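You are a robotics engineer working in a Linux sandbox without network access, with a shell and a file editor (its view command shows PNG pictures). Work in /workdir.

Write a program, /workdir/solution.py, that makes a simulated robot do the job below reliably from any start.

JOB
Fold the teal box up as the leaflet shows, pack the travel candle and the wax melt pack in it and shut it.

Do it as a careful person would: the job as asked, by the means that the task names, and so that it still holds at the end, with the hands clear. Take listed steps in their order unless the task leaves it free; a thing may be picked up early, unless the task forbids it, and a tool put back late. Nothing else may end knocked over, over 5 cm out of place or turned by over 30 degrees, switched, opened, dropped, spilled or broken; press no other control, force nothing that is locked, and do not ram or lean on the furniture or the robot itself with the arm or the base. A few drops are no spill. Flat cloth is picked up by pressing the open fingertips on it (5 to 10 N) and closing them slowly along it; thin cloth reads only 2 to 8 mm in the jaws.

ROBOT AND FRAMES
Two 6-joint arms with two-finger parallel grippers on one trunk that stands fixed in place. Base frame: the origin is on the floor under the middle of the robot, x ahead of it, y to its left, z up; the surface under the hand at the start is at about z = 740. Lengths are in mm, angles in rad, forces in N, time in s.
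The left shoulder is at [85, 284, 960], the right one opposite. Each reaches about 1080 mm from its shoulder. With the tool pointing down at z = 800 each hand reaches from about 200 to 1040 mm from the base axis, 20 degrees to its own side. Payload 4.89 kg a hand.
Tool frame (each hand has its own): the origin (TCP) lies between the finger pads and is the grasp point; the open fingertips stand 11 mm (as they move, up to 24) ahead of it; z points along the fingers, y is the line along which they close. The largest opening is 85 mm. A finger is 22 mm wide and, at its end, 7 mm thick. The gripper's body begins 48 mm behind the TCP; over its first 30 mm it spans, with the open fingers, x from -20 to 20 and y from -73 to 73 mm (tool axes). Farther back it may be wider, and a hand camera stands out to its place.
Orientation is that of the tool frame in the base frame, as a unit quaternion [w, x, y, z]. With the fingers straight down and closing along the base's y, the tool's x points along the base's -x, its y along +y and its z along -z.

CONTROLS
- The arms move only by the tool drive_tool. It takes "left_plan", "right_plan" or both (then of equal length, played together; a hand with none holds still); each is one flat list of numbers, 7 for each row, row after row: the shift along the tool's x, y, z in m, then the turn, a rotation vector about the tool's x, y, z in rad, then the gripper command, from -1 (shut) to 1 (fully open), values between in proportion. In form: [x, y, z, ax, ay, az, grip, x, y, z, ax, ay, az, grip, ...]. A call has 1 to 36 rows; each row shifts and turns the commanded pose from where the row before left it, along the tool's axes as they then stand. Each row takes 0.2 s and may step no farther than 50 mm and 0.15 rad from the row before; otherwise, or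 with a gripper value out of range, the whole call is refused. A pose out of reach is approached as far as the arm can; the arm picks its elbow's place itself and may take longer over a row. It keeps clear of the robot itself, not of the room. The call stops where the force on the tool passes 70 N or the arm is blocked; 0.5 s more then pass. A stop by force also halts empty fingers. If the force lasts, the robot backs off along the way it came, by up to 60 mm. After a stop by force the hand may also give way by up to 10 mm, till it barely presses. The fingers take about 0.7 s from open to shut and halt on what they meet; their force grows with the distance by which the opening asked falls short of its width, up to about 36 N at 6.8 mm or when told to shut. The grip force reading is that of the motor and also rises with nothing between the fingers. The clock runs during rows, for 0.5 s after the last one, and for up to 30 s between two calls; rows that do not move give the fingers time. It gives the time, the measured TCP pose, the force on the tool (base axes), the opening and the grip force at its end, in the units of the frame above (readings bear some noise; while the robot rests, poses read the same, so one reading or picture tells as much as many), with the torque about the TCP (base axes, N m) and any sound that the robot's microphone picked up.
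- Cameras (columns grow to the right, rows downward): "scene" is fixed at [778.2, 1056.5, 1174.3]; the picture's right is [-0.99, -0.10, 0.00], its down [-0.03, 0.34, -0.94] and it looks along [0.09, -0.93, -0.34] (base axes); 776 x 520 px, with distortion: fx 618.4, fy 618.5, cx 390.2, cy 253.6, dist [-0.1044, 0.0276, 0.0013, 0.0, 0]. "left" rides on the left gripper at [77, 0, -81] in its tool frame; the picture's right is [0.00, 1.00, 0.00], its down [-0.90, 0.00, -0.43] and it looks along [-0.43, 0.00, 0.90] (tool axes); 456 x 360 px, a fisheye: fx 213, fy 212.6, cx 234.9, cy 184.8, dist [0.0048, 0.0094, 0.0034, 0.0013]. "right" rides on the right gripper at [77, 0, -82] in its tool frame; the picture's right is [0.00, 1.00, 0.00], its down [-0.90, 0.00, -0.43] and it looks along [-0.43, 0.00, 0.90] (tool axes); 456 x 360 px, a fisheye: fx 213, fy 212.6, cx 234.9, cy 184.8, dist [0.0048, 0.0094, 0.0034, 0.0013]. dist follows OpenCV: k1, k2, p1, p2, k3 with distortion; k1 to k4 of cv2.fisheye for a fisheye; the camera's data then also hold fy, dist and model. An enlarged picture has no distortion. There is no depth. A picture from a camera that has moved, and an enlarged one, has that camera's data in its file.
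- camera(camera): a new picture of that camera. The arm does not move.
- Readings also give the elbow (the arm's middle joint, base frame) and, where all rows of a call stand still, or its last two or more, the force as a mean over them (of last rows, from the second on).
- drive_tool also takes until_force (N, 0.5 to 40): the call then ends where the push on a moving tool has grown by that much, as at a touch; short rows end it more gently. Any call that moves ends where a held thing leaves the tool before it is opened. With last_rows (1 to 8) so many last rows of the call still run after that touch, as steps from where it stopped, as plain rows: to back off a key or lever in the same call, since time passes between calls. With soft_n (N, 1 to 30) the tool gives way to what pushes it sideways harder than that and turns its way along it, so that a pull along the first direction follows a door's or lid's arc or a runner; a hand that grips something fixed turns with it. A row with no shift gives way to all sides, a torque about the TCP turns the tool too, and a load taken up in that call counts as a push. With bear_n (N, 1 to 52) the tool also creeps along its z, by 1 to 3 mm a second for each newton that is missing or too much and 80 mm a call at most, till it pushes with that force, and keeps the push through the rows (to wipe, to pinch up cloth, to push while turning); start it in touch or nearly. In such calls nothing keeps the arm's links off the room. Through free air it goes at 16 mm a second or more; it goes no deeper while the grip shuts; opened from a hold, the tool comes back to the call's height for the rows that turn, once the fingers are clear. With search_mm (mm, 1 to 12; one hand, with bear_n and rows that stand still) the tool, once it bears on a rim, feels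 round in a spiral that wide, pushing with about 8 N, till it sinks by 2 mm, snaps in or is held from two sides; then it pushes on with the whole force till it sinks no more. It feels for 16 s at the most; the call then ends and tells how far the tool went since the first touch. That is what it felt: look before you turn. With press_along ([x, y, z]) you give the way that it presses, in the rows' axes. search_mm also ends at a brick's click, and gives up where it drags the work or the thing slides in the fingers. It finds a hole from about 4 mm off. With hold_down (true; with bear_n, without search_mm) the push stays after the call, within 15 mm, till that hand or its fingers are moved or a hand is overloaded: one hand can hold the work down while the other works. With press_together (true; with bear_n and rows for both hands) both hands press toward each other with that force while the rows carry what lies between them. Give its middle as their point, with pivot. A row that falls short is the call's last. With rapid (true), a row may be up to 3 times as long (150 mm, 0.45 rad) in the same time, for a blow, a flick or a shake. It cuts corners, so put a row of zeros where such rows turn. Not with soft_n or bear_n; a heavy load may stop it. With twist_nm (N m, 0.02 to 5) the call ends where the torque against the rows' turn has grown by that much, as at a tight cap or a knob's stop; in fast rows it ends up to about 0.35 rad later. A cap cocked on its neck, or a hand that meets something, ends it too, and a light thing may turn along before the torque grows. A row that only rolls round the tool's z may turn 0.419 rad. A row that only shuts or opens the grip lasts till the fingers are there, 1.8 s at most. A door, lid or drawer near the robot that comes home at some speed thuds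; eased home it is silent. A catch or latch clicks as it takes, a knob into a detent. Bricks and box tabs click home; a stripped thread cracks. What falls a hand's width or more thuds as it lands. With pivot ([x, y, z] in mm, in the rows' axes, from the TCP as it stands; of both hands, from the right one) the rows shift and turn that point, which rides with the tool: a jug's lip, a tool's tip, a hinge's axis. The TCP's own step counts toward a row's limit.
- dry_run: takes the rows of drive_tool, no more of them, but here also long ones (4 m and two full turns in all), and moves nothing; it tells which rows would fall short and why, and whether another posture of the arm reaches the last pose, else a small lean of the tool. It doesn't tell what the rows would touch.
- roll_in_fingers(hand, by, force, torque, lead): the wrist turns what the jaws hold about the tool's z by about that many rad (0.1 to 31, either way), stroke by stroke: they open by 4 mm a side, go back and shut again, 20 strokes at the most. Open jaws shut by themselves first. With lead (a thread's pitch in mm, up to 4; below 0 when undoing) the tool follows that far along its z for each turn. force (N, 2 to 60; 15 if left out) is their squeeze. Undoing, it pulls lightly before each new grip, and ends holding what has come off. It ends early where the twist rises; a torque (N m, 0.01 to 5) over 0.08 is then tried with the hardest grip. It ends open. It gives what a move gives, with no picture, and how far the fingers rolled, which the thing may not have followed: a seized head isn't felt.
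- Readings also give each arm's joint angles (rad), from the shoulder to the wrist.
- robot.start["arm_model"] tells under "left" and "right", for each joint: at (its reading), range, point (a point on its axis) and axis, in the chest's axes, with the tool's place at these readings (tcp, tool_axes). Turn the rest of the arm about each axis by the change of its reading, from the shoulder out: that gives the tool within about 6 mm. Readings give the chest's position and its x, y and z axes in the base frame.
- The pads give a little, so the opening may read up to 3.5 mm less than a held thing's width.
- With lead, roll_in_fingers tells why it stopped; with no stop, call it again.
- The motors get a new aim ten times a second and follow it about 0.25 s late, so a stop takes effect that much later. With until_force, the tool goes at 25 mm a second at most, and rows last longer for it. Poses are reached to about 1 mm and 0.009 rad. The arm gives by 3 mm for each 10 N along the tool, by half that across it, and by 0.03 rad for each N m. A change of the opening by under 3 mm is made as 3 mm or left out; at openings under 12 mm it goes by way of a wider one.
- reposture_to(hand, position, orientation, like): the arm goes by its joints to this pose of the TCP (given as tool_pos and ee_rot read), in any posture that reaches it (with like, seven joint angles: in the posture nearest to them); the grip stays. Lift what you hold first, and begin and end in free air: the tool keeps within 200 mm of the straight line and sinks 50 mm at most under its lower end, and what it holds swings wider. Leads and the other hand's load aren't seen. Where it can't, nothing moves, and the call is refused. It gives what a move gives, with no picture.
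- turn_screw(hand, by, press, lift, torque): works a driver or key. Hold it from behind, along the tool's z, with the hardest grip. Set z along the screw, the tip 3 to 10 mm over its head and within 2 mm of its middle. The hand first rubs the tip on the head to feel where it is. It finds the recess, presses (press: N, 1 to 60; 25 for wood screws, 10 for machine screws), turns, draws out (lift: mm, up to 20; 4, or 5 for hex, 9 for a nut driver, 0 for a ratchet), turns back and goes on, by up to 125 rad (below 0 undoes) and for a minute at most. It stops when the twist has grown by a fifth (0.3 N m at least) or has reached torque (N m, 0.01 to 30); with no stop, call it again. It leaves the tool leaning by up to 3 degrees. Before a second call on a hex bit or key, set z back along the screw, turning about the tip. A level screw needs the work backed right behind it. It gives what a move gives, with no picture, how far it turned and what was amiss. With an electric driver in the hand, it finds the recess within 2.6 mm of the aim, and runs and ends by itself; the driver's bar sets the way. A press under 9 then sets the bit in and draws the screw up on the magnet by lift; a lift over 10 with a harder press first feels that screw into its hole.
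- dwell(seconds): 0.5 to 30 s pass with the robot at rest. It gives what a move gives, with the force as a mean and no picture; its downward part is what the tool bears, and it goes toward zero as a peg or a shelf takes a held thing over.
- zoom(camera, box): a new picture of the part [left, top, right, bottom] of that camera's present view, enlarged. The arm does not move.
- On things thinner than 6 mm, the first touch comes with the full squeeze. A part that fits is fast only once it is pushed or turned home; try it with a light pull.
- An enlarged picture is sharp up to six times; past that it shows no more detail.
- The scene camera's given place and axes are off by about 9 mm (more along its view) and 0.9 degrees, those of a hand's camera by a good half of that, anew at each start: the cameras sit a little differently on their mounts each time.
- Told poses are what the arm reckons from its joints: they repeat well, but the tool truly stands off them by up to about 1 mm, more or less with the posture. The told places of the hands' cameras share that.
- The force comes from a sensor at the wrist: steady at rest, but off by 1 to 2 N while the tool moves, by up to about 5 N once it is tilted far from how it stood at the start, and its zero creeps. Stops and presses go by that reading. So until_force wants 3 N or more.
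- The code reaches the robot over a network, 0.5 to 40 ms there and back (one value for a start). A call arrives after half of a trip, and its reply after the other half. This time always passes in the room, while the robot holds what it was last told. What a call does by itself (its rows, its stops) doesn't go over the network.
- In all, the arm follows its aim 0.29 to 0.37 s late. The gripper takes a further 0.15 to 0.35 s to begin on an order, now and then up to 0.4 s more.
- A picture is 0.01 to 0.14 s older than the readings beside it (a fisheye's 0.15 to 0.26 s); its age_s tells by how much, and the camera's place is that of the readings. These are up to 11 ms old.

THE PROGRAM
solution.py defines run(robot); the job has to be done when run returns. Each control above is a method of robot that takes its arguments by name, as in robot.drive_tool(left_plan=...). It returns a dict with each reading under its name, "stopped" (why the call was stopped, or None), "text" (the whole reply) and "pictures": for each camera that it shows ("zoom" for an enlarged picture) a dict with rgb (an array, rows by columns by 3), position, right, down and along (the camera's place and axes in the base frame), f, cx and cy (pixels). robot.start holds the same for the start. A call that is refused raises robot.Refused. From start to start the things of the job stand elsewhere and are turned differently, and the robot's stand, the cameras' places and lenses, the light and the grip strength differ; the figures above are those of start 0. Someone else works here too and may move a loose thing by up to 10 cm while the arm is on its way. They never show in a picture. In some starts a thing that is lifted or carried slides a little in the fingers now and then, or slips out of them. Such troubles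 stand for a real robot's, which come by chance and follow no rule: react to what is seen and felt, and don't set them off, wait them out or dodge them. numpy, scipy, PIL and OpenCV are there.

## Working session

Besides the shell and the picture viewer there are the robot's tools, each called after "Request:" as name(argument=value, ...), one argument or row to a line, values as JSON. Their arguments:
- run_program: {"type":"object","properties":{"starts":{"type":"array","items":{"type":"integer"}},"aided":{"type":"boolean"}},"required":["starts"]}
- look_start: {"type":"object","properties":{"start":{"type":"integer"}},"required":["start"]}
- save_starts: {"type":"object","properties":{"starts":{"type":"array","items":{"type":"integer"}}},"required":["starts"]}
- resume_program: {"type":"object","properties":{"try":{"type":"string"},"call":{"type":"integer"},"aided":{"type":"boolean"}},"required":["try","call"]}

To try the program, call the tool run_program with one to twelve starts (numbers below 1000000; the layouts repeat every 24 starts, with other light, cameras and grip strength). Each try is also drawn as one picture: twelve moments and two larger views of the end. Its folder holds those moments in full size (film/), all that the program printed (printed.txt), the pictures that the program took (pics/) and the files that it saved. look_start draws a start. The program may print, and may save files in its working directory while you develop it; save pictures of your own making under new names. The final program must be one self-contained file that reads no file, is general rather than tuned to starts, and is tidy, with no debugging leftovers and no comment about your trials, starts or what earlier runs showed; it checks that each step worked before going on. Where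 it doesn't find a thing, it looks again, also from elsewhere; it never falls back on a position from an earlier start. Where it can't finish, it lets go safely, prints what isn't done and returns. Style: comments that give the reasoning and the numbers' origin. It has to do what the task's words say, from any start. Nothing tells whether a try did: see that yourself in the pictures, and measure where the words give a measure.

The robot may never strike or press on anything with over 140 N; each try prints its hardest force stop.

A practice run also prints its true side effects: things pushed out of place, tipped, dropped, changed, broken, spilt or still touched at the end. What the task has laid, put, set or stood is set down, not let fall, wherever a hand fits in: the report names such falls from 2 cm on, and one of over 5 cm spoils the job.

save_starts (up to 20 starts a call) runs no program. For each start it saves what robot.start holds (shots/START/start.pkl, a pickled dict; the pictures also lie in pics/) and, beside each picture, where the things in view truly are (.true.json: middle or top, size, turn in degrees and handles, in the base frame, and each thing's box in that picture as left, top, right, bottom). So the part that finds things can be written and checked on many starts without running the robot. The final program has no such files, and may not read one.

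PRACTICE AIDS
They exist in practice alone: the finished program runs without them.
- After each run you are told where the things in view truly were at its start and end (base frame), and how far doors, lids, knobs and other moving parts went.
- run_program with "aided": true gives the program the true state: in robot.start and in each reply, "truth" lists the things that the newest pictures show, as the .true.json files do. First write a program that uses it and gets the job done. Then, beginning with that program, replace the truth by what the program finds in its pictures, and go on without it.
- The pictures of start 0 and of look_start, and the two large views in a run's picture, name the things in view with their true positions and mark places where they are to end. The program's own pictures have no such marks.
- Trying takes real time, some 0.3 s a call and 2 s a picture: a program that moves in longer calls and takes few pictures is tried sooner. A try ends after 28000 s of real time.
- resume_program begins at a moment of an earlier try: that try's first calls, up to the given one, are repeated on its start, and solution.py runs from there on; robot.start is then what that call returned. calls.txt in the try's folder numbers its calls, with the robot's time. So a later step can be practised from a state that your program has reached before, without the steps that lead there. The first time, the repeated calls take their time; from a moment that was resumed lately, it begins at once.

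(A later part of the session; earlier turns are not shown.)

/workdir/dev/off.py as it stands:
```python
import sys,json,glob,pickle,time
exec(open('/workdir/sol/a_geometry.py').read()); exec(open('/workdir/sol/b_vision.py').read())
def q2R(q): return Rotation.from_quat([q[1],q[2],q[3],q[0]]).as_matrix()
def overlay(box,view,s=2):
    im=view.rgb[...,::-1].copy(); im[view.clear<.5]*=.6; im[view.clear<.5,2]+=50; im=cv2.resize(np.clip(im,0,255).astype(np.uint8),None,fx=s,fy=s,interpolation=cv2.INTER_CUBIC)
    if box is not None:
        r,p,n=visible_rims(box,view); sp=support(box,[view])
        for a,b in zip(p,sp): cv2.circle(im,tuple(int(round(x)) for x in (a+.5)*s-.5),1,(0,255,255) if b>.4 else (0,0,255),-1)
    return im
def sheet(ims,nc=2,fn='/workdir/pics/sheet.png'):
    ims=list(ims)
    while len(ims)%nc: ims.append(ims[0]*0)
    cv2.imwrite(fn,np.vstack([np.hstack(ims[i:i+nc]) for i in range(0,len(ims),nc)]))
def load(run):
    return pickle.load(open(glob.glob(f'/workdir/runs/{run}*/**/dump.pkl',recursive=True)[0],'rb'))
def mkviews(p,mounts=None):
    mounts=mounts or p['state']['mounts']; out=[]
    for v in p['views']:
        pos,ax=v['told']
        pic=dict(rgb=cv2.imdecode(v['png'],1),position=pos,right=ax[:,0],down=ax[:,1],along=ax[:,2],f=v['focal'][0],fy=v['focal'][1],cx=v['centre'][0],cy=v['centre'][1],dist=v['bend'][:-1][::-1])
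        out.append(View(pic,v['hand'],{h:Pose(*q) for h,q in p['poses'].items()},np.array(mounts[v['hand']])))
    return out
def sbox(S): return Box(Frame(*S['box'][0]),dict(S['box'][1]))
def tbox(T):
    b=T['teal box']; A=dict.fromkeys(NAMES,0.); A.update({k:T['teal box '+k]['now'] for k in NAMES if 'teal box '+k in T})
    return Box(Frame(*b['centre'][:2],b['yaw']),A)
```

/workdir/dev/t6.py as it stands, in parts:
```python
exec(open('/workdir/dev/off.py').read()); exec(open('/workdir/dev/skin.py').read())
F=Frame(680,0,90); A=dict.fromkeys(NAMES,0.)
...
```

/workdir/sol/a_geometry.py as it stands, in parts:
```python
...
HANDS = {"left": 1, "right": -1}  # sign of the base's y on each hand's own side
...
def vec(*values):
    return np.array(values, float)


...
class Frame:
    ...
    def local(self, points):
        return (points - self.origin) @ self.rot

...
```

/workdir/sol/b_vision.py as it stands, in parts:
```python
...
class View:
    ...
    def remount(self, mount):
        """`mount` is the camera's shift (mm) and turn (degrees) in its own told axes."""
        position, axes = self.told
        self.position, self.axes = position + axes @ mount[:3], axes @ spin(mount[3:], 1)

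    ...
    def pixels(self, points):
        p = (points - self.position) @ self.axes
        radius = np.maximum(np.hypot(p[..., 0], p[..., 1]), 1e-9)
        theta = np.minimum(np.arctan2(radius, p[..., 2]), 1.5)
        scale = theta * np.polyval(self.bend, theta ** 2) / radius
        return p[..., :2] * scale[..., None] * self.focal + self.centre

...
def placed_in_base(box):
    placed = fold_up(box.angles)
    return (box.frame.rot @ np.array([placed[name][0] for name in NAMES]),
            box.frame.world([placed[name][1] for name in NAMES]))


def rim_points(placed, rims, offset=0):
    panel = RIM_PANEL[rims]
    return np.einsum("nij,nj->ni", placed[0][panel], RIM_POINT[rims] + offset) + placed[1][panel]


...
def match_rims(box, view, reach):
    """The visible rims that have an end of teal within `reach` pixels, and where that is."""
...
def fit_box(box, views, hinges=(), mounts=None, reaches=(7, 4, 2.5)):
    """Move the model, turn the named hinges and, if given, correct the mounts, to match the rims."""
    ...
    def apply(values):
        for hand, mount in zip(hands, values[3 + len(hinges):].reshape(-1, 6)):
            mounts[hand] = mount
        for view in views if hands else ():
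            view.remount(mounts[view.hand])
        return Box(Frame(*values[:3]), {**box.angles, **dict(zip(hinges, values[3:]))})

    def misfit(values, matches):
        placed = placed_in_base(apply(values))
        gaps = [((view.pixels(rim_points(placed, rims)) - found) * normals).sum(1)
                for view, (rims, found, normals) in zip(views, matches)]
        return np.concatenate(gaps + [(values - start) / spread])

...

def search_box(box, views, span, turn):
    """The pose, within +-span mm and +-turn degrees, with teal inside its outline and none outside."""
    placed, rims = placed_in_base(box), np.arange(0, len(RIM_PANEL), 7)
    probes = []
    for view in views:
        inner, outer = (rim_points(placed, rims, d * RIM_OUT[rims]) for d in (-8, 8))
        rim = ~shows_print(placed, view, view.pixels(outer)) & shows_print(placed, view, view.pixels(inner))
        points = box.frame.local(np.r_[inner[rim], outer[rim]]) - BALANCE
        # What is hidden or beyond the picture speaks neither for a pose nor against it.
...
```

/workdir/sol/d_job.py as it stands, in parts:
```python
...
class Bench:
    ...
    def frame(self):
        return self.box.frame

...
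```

```bash
cd /workdir; python3 - <<'E'
exec(open('dev/off.py').read())
ims=[]
for run,ns in (('049_start27',(243,285,296,309)),('049_start35',(231,))):
    D=load(run)
    for p in D['pics']:
        if p['n'] in ns:
            t=tbox(p['truth']); print(run,p['n'],{k:round(v) for k,v in t.angles.items() if 'lid' in k or 'back w' in k},{k:round(v) for k,v in p['state']['box'][1].items() if 'lid' in k or 'back w' in k},p['state']['mounts'])
            for v in mkviews(p): ims.append(overlay(t if run[-2:]=='27' else sbox(p['state']),v,1)); cv2.putText(ims[-1],f"{run[-2:]} {p['n']} {v.hand}",(4,16),0,.6,(0,0,255))
sheet(ims,3)
E
```

```text
049_start27 243 {'back wall': 40, 'lid': 1, 'lid flap': 0, 'left lid wing': 0, 'right lid wing': 2} {'back wall': 41, 'lid': 0, 'lid flap': 0, 'left lid wing': 0, 'right lid wing': 0} {'left': [-4.46, 2.34, 0.521, -0.304, -0.295, -0.026], 'right': [-0.354, -7.761, -0.163, -0.714, -0.589, 0.338]}
049_start27 285 {'back wall': 9, 'lid': 0, 'lid flap': 0, 'left lid wing': 97, 'right lid wing': 89} {'back wall': 11, 'lid': -2, 'lid flap': 0, 'left lid wing': 95, 'right lid wing': 92} {'left': [-4.46, 2.34, 0.521, -0.304, -0.295, -0.026], 'right': [-0.354, -7.761, -0.163, -0.714, -0.589, 0.338]}
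049_start27 296 {'back wall': 10, 'lid': 0, 'lid flap': 14, 'left lid wing': 97, 'right lid wing': 89} {'back wall': 0, 'lid': 0, 'lid flap': 55, 'left lid wing': 95, 'right lid wing': 92} {'left': [-4.46, 2.34, 0.521, -0.304, -0.295, -0.026], 'right': [-0.354, -7.761, -0.163, -0.714, -0.589, 0.338]}
049_start27 309 {'back wall': 10, 'lid': 0, 'lid flap': 14, 'left lid wing': 97, 'right lid wing': 89} {'back wall': 11, 'lid': -1, 'lid flap': 92, 'left lid wing': 95, 'right lid wing': 92} {'left': [-4.46, 2.34, 0.521, -0.304, -0.295, -0.026], 'right': [-0.354, -7.761, -0.163, -0.714, -0.589, 0.338]}
049_start35 231 {'back wall': 7, 'lid': 0, 'lid flap': 0, 'left lid wing': 0, 'right lid wing': 2} {'back wall': 0, 'lid': 0, 'lid flap': 0, 'left lid wing': 0, 'right lid wing': 0} {'left': [5.292, 0.823, 8.809, 0.042, -0.741, -0.708], 'right': [4.74, 3.964, 4.128, -0.541, 1.091, -0.357]}
```

View /workdir/pics/sheet.png

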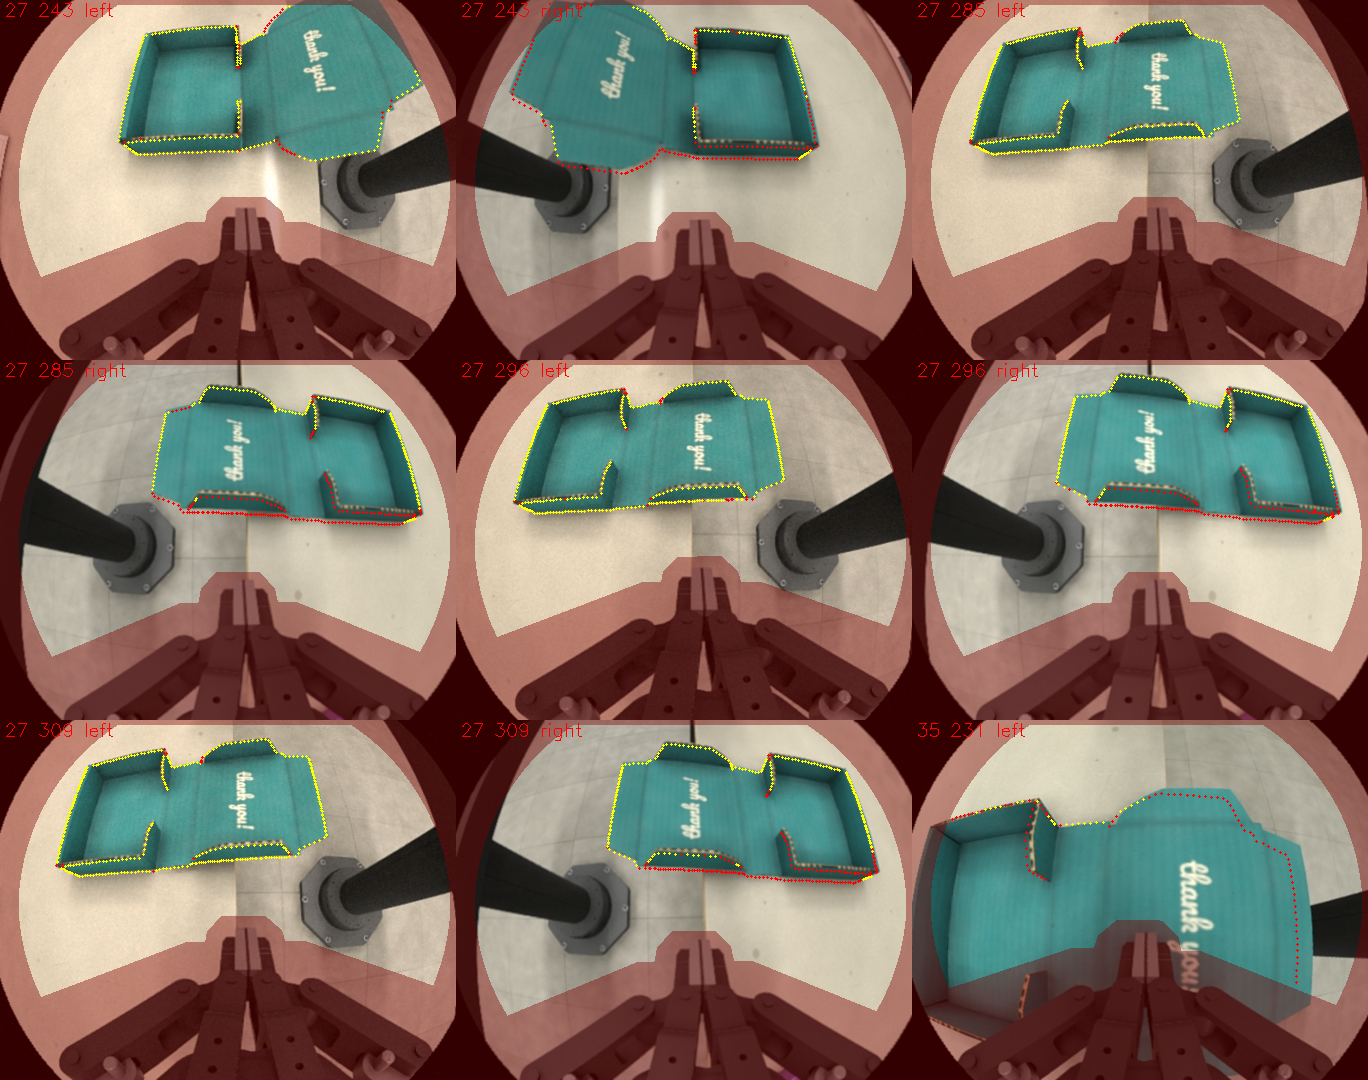

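```bash
cd /workdir; cat > dev/calib.py <<'E'
exec(open('/workdir/dev/off.py').read())
def true_mounts(D,every=2):
    ps=[p for p in D['pics'] if p['state']['box'] and len(p['views'])==2 and 'teal box' in p['truth'] and not p['truth']['teal box'].get('tilt')][::every][:14]
    M={h:np.array(ps[0]['state']['mounts'][h]) for h in HANDS}; out={}
    for h in HANDS:
        vs=[(tbox(p['truth']),[v for v in mkviews(p) if v.hand==h][0]) for p in ps]; m=M[h]
        for reach in (7,4,2.5):
            for b,v in vs: v.remount(m)
            ms=[match_rims(b,v,reach) for b,v in vs]; pts=[rim_points(placed_in_base(b),x[0]) for (b,v),x in zip(vs,ms)]
            def f(m):
                r=[]
                for (b,v),x,P in zip(vs,ms,pts): v.remount(m); r.append(((v.pixels(P)-x[1])*x[2]).sum(1))
                return np.concatenate(r+[m/vec(5,5,5,.6,.6,.6)])
            m=least_squares(f,m,loss='cauchy',f_scale=reach/4,x_scale=[5,5,5,.6,.6,.6]).x
        out[h]=m
    return M,out
if __name__=='__main__':
    R={}
    for s in sys.argv[2:]:
        D=load(f'{sys.argv[1]}_start{s}/'); M,T=true_mounts(D); R[s]=T
        for h in HANDS: print(s,h[0],'true',np.round(T[h],1),'survey-true',np.round(M[h]-T[h],1))
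    pickle.dump(R,open(f'/tmp/mounts_{sys.argv[1]}_{sys.argv[2]}.pkl','wb'))
E
sed -i "s#glob.glob(f'/workdir/runs/{run}\*/\*\*/dump.pkl',recursive=True)\[0\]#(glob.glob(f'/workdir/runs/{run}/dump.pkl') or glob.glob(f'/workdir/runs/{run}*/dump.pkl'))[0]#" dev/off.py
export OMP_NUM_THREADS=1; (python3 dev/calib.py 049 24 27 29 31 32 34 > /tmp/a.txt 2>&1 & python3 dev/calib.py 049 35 38 40 41 42 44 > /tmp/b.txt 2>&1; wait); cat /tmp/a.txt /tmp/b.txt
```

```text
24 l true [ 6.  -3.6  0.4 -0.3  0.4 -0.2] survey-true [ 2.8 -0.9 -1.4 -0.1 -0.2 -0.3]
24 r true [-4.9  1.4 -0.9  0.1 -0.1  0.3] survey-true [-2.4 -5.2  3.4 -0.4  0.5 -0. ]
27 l true [-4.   3.8  1.5 -0.  -0.3 -0.5] survey-true [-0.4 -1.4 -0.9 -0.3 -0.   0.5]
27 r true [-3.8 -2.2  3.8  0.1 -0.2  0.5] survey-true [ 3.4 -5.5 -3.9 -0.8 -0.4 -0.2]
29 l true [ 0.6  5.1 -6.3 -0.  -0.2 -0.2] survey-true [ 3.1  1.6  1.5  0.2 -0.3 -0.4]
29 r true [-7.3 -0.7  1.2 -0.5 -0.   0. ] survey-true [ 1.  -0.6 -0.6 -0.   0.2 -0.1]
31 l true [ 0.3  0.4  8.  -0.1  0.7 -0.2] survey-true [-1.4 -1.8 -2.9 -0.3  0.2  0.1]
31 r true [ -3.7  -1.4 -10.2   0.3   0.4  -0.5] survey-true [ 1.9 -2.4 -2.3 -0.4 -0.2 -0.2]
32 l true [-1.3 -1.6 -2.5  0.  -0.2  0.3] survey-true [-1.4 -0.2 -1.8 -0.2  0.3  0. ]
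32 r true [ 0.6 -2.7  1.   0.5  0.1  0. ] survey-true [ 2.2 -3.2 -3.  -0.5 -0.3 -0.3]
34 l true [ 0.5 -0.8 -4.5  0.1 -0.2 -0.3] survey-true [ 0.3 -2.2 -1.6 -0.3  0.1 -0.1]
34 r true [ 5.6 -2.9 -6.3 -0.6  0.3 -0.3] survey-true [ 1.   1.5 -0.9  0.2 -0.  -0. ]
35 l true [ 1.6  0.6  3.4 -0.2 -0.2 -0.4] survey-true [ 3.7  0.3  5.4  0.3 -0.5 -0.3]
35 r true [ 5.1  5.   5.3 -0.4  0.9 -0.5] survey-true [-0.4 -1.  -1.1 -0.2  0.1  0.1]
38 l true [ 2.3  1.  -1.6  0.1 -0.2  0.4] survey-true [ 1.2  0.1 -0.1  0.  -0.1 -0.2]
38 r true [ 0.   1.2 -5.7 -0.   0.3 -0.1] survey-true [-0.5  2.4  2.2  0.3  0.2 -0.1]
40 l true [ 4.2 -3.5  1.4  0.2 -0.3 -0.2] survey-true [-0.9 -0.4 -2.6 -0.1  0.2  0.2]
40 r true [ 0.1 -1.1 -4.   0.2  0.3 -0.1] survey-true [-2.3  1.4  0.7  0.1  0.2  0.1]
41 l true [ -0.2  -0.8 -11.5  -0.3  -0.1   0.1] survey-true [ 1.3 -0.9 -2.  -0.2 -0.1 -0.1]
41 r true [ 0.8  0.6 -2.8 -0.1  0.5  0.4] survey-true [-4.8  0.2  6.8  0.2  0.8  0.1]
42 l true [ 3.4  5.4 -0.1 -0.   0.4  0.1] survey-true [-0.3 -0.7 -1.  -0.2  0.1 -0.2]
42 r true [-0.1  1.6  2.2 -0.3  0.3  0.1] survey-true [ 3.2 -2.7 -3.4 -0.4 -0.4 -0.3]
44 l true [-0.5  3.1 -7.8 -0.3  0.2 -0.2] survey-true [-1.5  0.7 -2.   0.1  0.3  0. ]
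44 r true [-5.1 -4.  -9.7  0.   0.1 -0.1] survey-true [ 2.4  0.1 -1.8 -0.1 -0.3  0.1]
```

```bash
cd /workdir; python3 - <<'E'
s=open('sol/b_vision.py').read()
a=s.index("    def misfit(values, matches):"); b=s.index("def search_box")
s=s[:a]+'''    def misfit(values, matches, scale):
        placed = placed_in_base(apply(values))
        gaps = np.concatenate([((view.pixels(rim_points(placed, rims)) - found) * normals).sum(1)
                               for view, (rims, found, normals) in zip(views, matches)])
        # A gap well over `scale` pixels is a false match, and pulls less the wider it is.
        return np.r_[gaps / (1 + (gaps / scale) ** 2) ** 0.375, (values - start) / spread]

    values = start
    for reach in reaches:
        matches = [match_rims(apply(values), view, reach) for view in views]
        values = least_squares(misfit, values, args=(matches, reach / 3), x_scale=spread, max_nfev=12,
                               bounds=(start - 3 * spread, start + 3 * spread)).x
    return apply(values)


'''+s[b:]
open('sol/b_vision.py','w').write(s)
E
cat > /tmp/t.py <<'E'
exec(open('/workdir/dev/off.py').read())
TM={}
for f in glob.glob('/tmp/mounts_049*'): TM.update(pickle.load(open(f,'rb')))
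for s in sys.argv[1:]:
    D=load(f'049_start{s}'); P=D['pics']
    i=[k for k,p in enumerate(P) if p['state']['loose']][0]
    ps=P[i-3:i]; M={h:np.array(m) for h,m in ps[0]['state']['mounts'].items()}
    views=sum([mkviews(p) for p in ps],[]); b=sbox(ps[-1]['state']); t=tbox(ps[-1]['truth'])
    for name,vs in(('2',views[:4]),('3',views)):
        m=dict(M); f=fit_box(b,vs,mounts=m,reaches=(14,8,4,2.5))
        print(s,name,np.round(t.frame.local(f.frame.origin)[:2],1),*[np.round(m[h]-TM[s][h],1) for h in HANDS])
E
export OMP_NUM_THREADS=1; (python3 /tmp/t.py 24 27 29 31 32 34 > /tmp/a.txt 2>&1 & python3 /tmp/t.py 35 38 40 41 42 44 > /tmp/b.txt 2>&1; wait); cat /tmp/a.txt /tmp/b.txt
```

```text
24 2 [-0.3  0.3] [ 1.6  0.8  0.4  0.2 -0.2 -0.2] [ 0.1  0.8 -0.   0.1  0.  -0. ]
24 3 [-0.4  0.3] [ 1.8 -0.1  0.4  0.  -0.2 -0.2] [ 0.2  0.7 -0.1  0.1  0.  -0. ]
27 2 [0.4 0.6] [ 1.3  0.6  0.3  0.1 -0.2  0. ] [-2.   0.7  0.4  0.1  0.2  0.3]
27 3 [0.3 0.5] [ 1.4  0.2  0.5  0.1 -0.3  0. ] [-1.8  0.7  0.4  0.1  0.2  0.2]
29 2 [-0.5  1.7] [ 1.2  1.6  0.7  0.2 -0.2 -0.1] [0.8 0.4 0.6 0.2 0.  0.2]
29 3 [-0.4  1.6] [ 1.4  0.8  0.9  0.1 -0.3 -0.2] [0.9 0.5 0.5 0.2 0.  0. ]
31 2 [-0.5  1. ] [ 0.1  1.1  0.3  0.1 -0.   0.1] [-1.4 -0.1  0.4  0.1  0.2  0.4]
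31 3 [-0.5  0.9] [ 0.8 -0.1  0.2 -0.  -0.1  0. ] [-1.1 -0.   0.2  0.1  0.2  0.2]
32 2 [-1.1 -0.3] [0.2 1.7 0.1 0.2 0.  0.1] [-1.  -0.9 -0.2 -0.   0.1  0.2]
32 3 [-1.1 -0.4] [ 0.9  1.1  0.5  0.1 -0.1 -0.1] [-0.7 -0.9 -0.2 -0.   0.1  0. ]
34 2 [0.4 0.1] [ 0.6  0.   0.2  0.1 -0.1 -0.2] [-0.5  1.4  0.2  0.1  0.1 -0.1]
34 3 [ 0.4 -0. ] [ 1.1 -0.8  0.3  0.  -0.2 -0.3] [-0.4  1.4  0.2  0.1  0.1 -0.2]
35 2 [-0. -0.] [ 1.8  0.7  0.5  0.1 -0.3  0.1] [-0.9  0.5  0.6  0.1  0.   0.3]
35 3 [ 0.  -0.2] [ 1.7 -0.3  0.3 -0.  -0.3  0.1] [-0.8  0.7  0.6  0.1  0.   0.3]
38 2 [0.2 0.2] [ 0.9  0.6  0.6  0.1 -0.1 -0. ] [-1.4  0.1  0.4  0.1  0.2  0.2]
38 3 [0.2 0.1] [ 0.9 -0.8  0.1 -0.1 -0.1 -0.1] [-1.3  0.2  0.3  0.1  0.2  0.1]
40 2 [0.4 0.8] [-0.3 -0.1 -0.3  0.   0.   0.2] [-0.7  0.7  0.3  0.1  0.   0.3]
40 3 [0.4 0.7] [ 0.4 -1.  -0.1 -0.1 -0.1  0.1] [-0.3  0.8  0.2  0.1  0.   0.1]
41 2 [-0.6  0.2] [ 1.7  0.2  0.2  0.  -0.2 -0.2] [-0.5  1.   0.8  0.2  0.1 -0. ]
41 3 [-0.5  0.1] [ 2.  -0.4  0.3 -0.  -0.2 -0.3] [-0.4  1.   0.7  0.2  0.1 -0.1]
42 2 [-0.1  0.6] [ 1.9  0.5  0.4  0.1 -0.2 -0.3] [-1.   0.7  0.3  0.1  0.2 -0.1]
42 3 [0.  0.5] [ 2.  -0.7  0.1 -0.1 -0.2 -0.3] [-1.   0.8  0.3  0.1  0.2 -0.1]
44 2 [ 0.6 -0.3] [ 0.   0.8  0.5  0.2 -0.   0.1] [-1.3  0.7  0.1  0.1  0.1  0.2]
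44 3 [ 0.7 -0.3] [ 0.5 -0.5  0.2  0.  -0.1 -0. ] [-1.   0.8  0.1  0.1  0.1  0. ]
```

```bash
cd /workdir && ls && wc -l sol/*.py && cat sol/a_geometry.py
```

```text
__pycache__
dev
pics
runs
shots
sol
solution.py
start0
  202 sol/a_geometry.py
  296 sol/b_vision.py
  108 sol/c_arms.py
  670 sol/d_job.py
 1276 total
## ctx4: final code in sol/{a_geometry,b_vision,c_arms,d_job}.py ; dev/build.sh [shim] -> solution.py ; dev/off.py = offline helpers (overlay, sheet); dev/dbg.py = shim (logs vs truth, dumps views)
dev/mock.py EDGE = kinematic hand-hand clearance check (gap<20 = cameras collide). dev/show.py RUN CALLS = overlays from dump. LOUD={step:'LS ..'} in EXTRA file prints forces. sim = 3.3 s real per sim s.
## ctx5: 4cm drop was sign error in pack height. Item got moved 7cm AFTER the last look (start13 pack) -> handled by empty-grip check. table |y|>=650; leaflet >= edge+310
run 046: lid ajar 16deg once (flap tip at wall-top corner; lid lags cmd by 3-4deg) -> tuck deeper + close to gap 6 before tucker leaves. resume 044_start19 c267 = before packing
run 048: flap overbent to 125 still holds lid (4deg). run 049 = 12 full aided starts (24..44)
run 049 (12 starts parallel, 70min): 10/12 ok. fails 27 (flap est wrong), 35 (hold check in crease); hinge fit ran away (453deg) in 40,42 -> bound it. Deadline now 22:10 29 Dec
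"""Fold the teal mailer box, pack the candle and the wax melts in it and shut it.

A flat card gives the fingers no hold, so the blank is slid until the panels to be raised hang
over the table's near edge. One hand then holds the card down while the other lifts a panel from
below. The hand cameras fit a hinged model of the box before and after every fold.

Lengths are in mm, angles in degrees, forces in N. The box frame has its origin on the table under
the middle of the base, x along the front wall and y toward the lid.
"""
import contextlib
import itertools
import re
from collections import namedtuple

import cv2
import numpy as np
from scipy.optimize import least_squares
from scipy.spatial.transform import Rotation

TABLE = 740.0  # height of the table top, from the robot's description
CARD = 3.0     # thickness of the board; its creases hinge at half of that
HANDS = {"left": 1, "right": -1}  # sign of the base's y on each hand's own side


class Trouble(Exception):
    """A step has gone wrong, and has to be begun anew or given up."""


# ---------------------------------------------------------------- frames and tool poses

def vec(*values):
    return np.array(values, float)


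def heading(azimuth):
    return vec(np.cos(np.radians(azimuth)), np.sin(np.radians(azimuth)), 0)


def spin(axis, angle):
    return cv2.Rodrigues(np.radians(angle) * np.asarray(axis, float))[0]


def wrap(angle, period=360):
    return (angle + period / 2) % period - period / 2


X, Y, Z = np.eye(3)


def aim(camera, lean=0, toward=0):
    """Tool down with its camera toward one azimuth, and the wrist leaning toward another."""
    return spin(heading(toward + 90), lean) @ spin(Z, camera) @ np.diag([1.0, -1.0, -1.0])


def from_side(side, lean, back=0):
    """Tool leaning out over the box's left (-1) or right (1), and by `back` toward its lid.

    The camera faces inward, where it stays clear of the card and sees the whole box.
    """
    return spin(X, -back) @ aim(90 + 90 * side, lean, 90 - 90 * side)


def tip_ahead(width):
    """The fingers swing on 57.5 mm links: the tips lead the TCP by 11 mm open and 24 mm shut."""
    return np.sqrt(57.5 ** 2 - (width / 2 - 5.7) ** 2) - 33.1


class Pose(namedtuple("Pose", "tcp rot width")):
    def moved(self, shift):
        return self._replace(tcp=self.tcp + shift)

    def opened(self, width):
        return self._replace(width=width)

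    @property
    def tip(self):
        return self.tcp + self.rot[:, 2] * tip_ahead(self.width)


class Frame:
    """A place and a turn on the table top."""

    def __init__(self, x, y, yaw):
        self.origin, self.yaw, self.rot = vec(x, y, TABLE), yaw, spin(Z, yaw)

    @classmethod
    def through(cls, local, world, yaw):
        """The frame with this yaw that brings a point of its own to a point of the table."""
        return cls(*(world - spin(Z, yaw) @ local)[:2], yaw)

    def world(self, points):
        return np.asarray(points, float) @ self.rot.T + self.origin

    def local(self, points):
        return (points - self.origin) @ self.rot

    def pose(self, tip, rot, width=0.0):
        """The tool pose that puts the middle of the fingertips at a point of this frame."""
        rot = self.rot @ rot
        return Pose(self.world(tip) - rot[:, 2] * tip_ahead(width), rot, width)

    def shifted(self, pose, *shift):
        return pose.moved(self.rot @ vec(*shift))


BASE = Frame(0, 0, 0)


# ---------------------------------------------------------------- the box as hinged panels

Panel = namedtuple("Panel", "parent crease outward outline")


def named(side, part):
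    return ("left " if side < 0 else "right ") + part


def make_panels():
    """The flat blank, measured in enlarged pictures of it. Parents precede their children."""
    def strip(y0, half0, y1, half1):
        return [(half0, y0), (half1, y1), (-half1, y1), (-half0, y0)]

    panels = {
        "base": (None, (0, 0), (0, 1), strip(-64, 81.5, 64, 81.5)),
        "front wall": ("base", (0, -64), (0, -1), strip(-64, 82, -105.3, 82)),
        "wall top": ("front wall", (0, -105.3), (0, -1), strip(-105.3, 79, -112.1, 79)),
        "inner wall": ("wall top", (0, -112.1), (0, -1), strip(-112.1, 79, -152, 76)),
        "back wall": ("base", (0, 64), (0, 1), strip(64, 82, 105.3, 82)),
        "lid": ("back wall", (0, 105.3), (0, 1), strip(105.3, 78, 223.2, 78)),
        "lid flap": ("lid", (0, 223.2), (0, 1), strip(223.2, 72, 256, 60.5)),
    }
    for side in (-1, 1):
        wall = named(side, "side")
        for part, parent, crease, outward, outline in (
            ("side", "base", (81.5, 0), (1, 0), [(81.5, -61), (123, -61), (123, 61), (81.5, 61)]),
            ("front ear", wall, (103, -61), (0, -1),
             [(85, -61), (121.5, -61), (121.5, -93), (111, -113.5), (85, -113.5)]),
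            ("back ear", wall, (103, 61), (0, 1),
             [(85, 61), (121.5, 61), (121.5, 90), (112, 108.5), (85, 108.5)]),
            ("lid wing", "lid", (77, 165), (1, 0),
             [(77, 109), (80, 109), (90, 113.5), (100, 126), (110.5, 146), (110.5, 204), (77, 216.5)]),
            ("tab", "inner wall", (44, -152), (0, -1), [(27, -152), (61, -152), (58, -155), (30, -155)]),
        ):
            shape = (np.array(points) * (side, 1) for points in (crease, outward, outline))
            panels[named(side, part)] = (parent, *shape)
    return {name: Panel(parent, vec(*crease, CARD / 2), vec(*outward, 0), np.array(outline, float))
            for name, (parent, crease, outward, outline) in panels.items()}


PANELS = make_panels()
NAMES = list(PANELS)
BALANCE = vec(0, 50, 0)  # the flat blank's centre of area


def fold_up(angles):
    """For each panel, the rotation and shift that take its flat points into the box frame."""
    placed = {None: (np.eye(3), np.zeros(3))}
    for name, panel in PANELS.items():
        rot, shift = placed[panel.parent]
        if angles.get(name):
            hinge = spin((panel.outward[1], -panel.outward[0], 0), angles[name])
            rot, shift = rot @ hinge, shift + rot @ (panel.crease - hinge @ panel.crease)
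        placed[name] = rot, shift
    return placed


def carried_by(name):
    """A panel and all that hang on it."""
    return [name] + [n for child in NAMES if PANELS[child].parent == name for n in carried_by(child)]


def edges_of(name):
    """Start, end and outward normal of each edge of a panel, which is convex."""
    outline = PANELS[name].outline
    for a, b in zip(outline, np.roll(outline, -1, 0)):
        normal = vec(b[1] - a[1], a[0] - b[0]) / np.linalg.norm(b - a)
        yield a, b, normal * np.sign(normal @ (a - outline.mean(0)))


def finger_skin(both):
    """Points on the last 60 mm of both shut fingers, or of one finger, from its pad's tip."""
    heights = np.arange(60.0)
    half_x = np.interp(heights, [0, 37, 45], [11, 11, 19.5])
    half_y = np.interp(heights, [0, 2, 7, 14, 37, 45, 60], [5.5, 7.5, 9, 15, 17, 30, 42])
    ticks = np.linspace(-1, 1, 9)
    return np.array([(x * u, y * (v if both else (v + 1) / 2), -h)
                     for h, x, y in zip(heights, half_x, half_y) for u in ticks for v in ticks
                     if h == 0 or 1 in (abs(u), abs(v))])


SHUT_FINGERS, ONE_FINGER = finger_skin(True), finger_skin(False)


def bearing(name, angles, spot, rot, skin=SHUT_FINGERS):
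    """Where the tip is when the fingers lie against a panel's outer face, over a flat spot of it."""
    turn, shift = fold_up(angles)[name]
    points = skin @ (turn.T @ rot).T + vec(*spot, 0)
    over = np.all([(points[:, :2] - a) @ normal < 0 for a, _, normal in edges_of(name)], axis=0)
    return shift + turn @ vec(*spot, -points[over, 2].max())


Box = namedtuple("Box", "frame angles")
```

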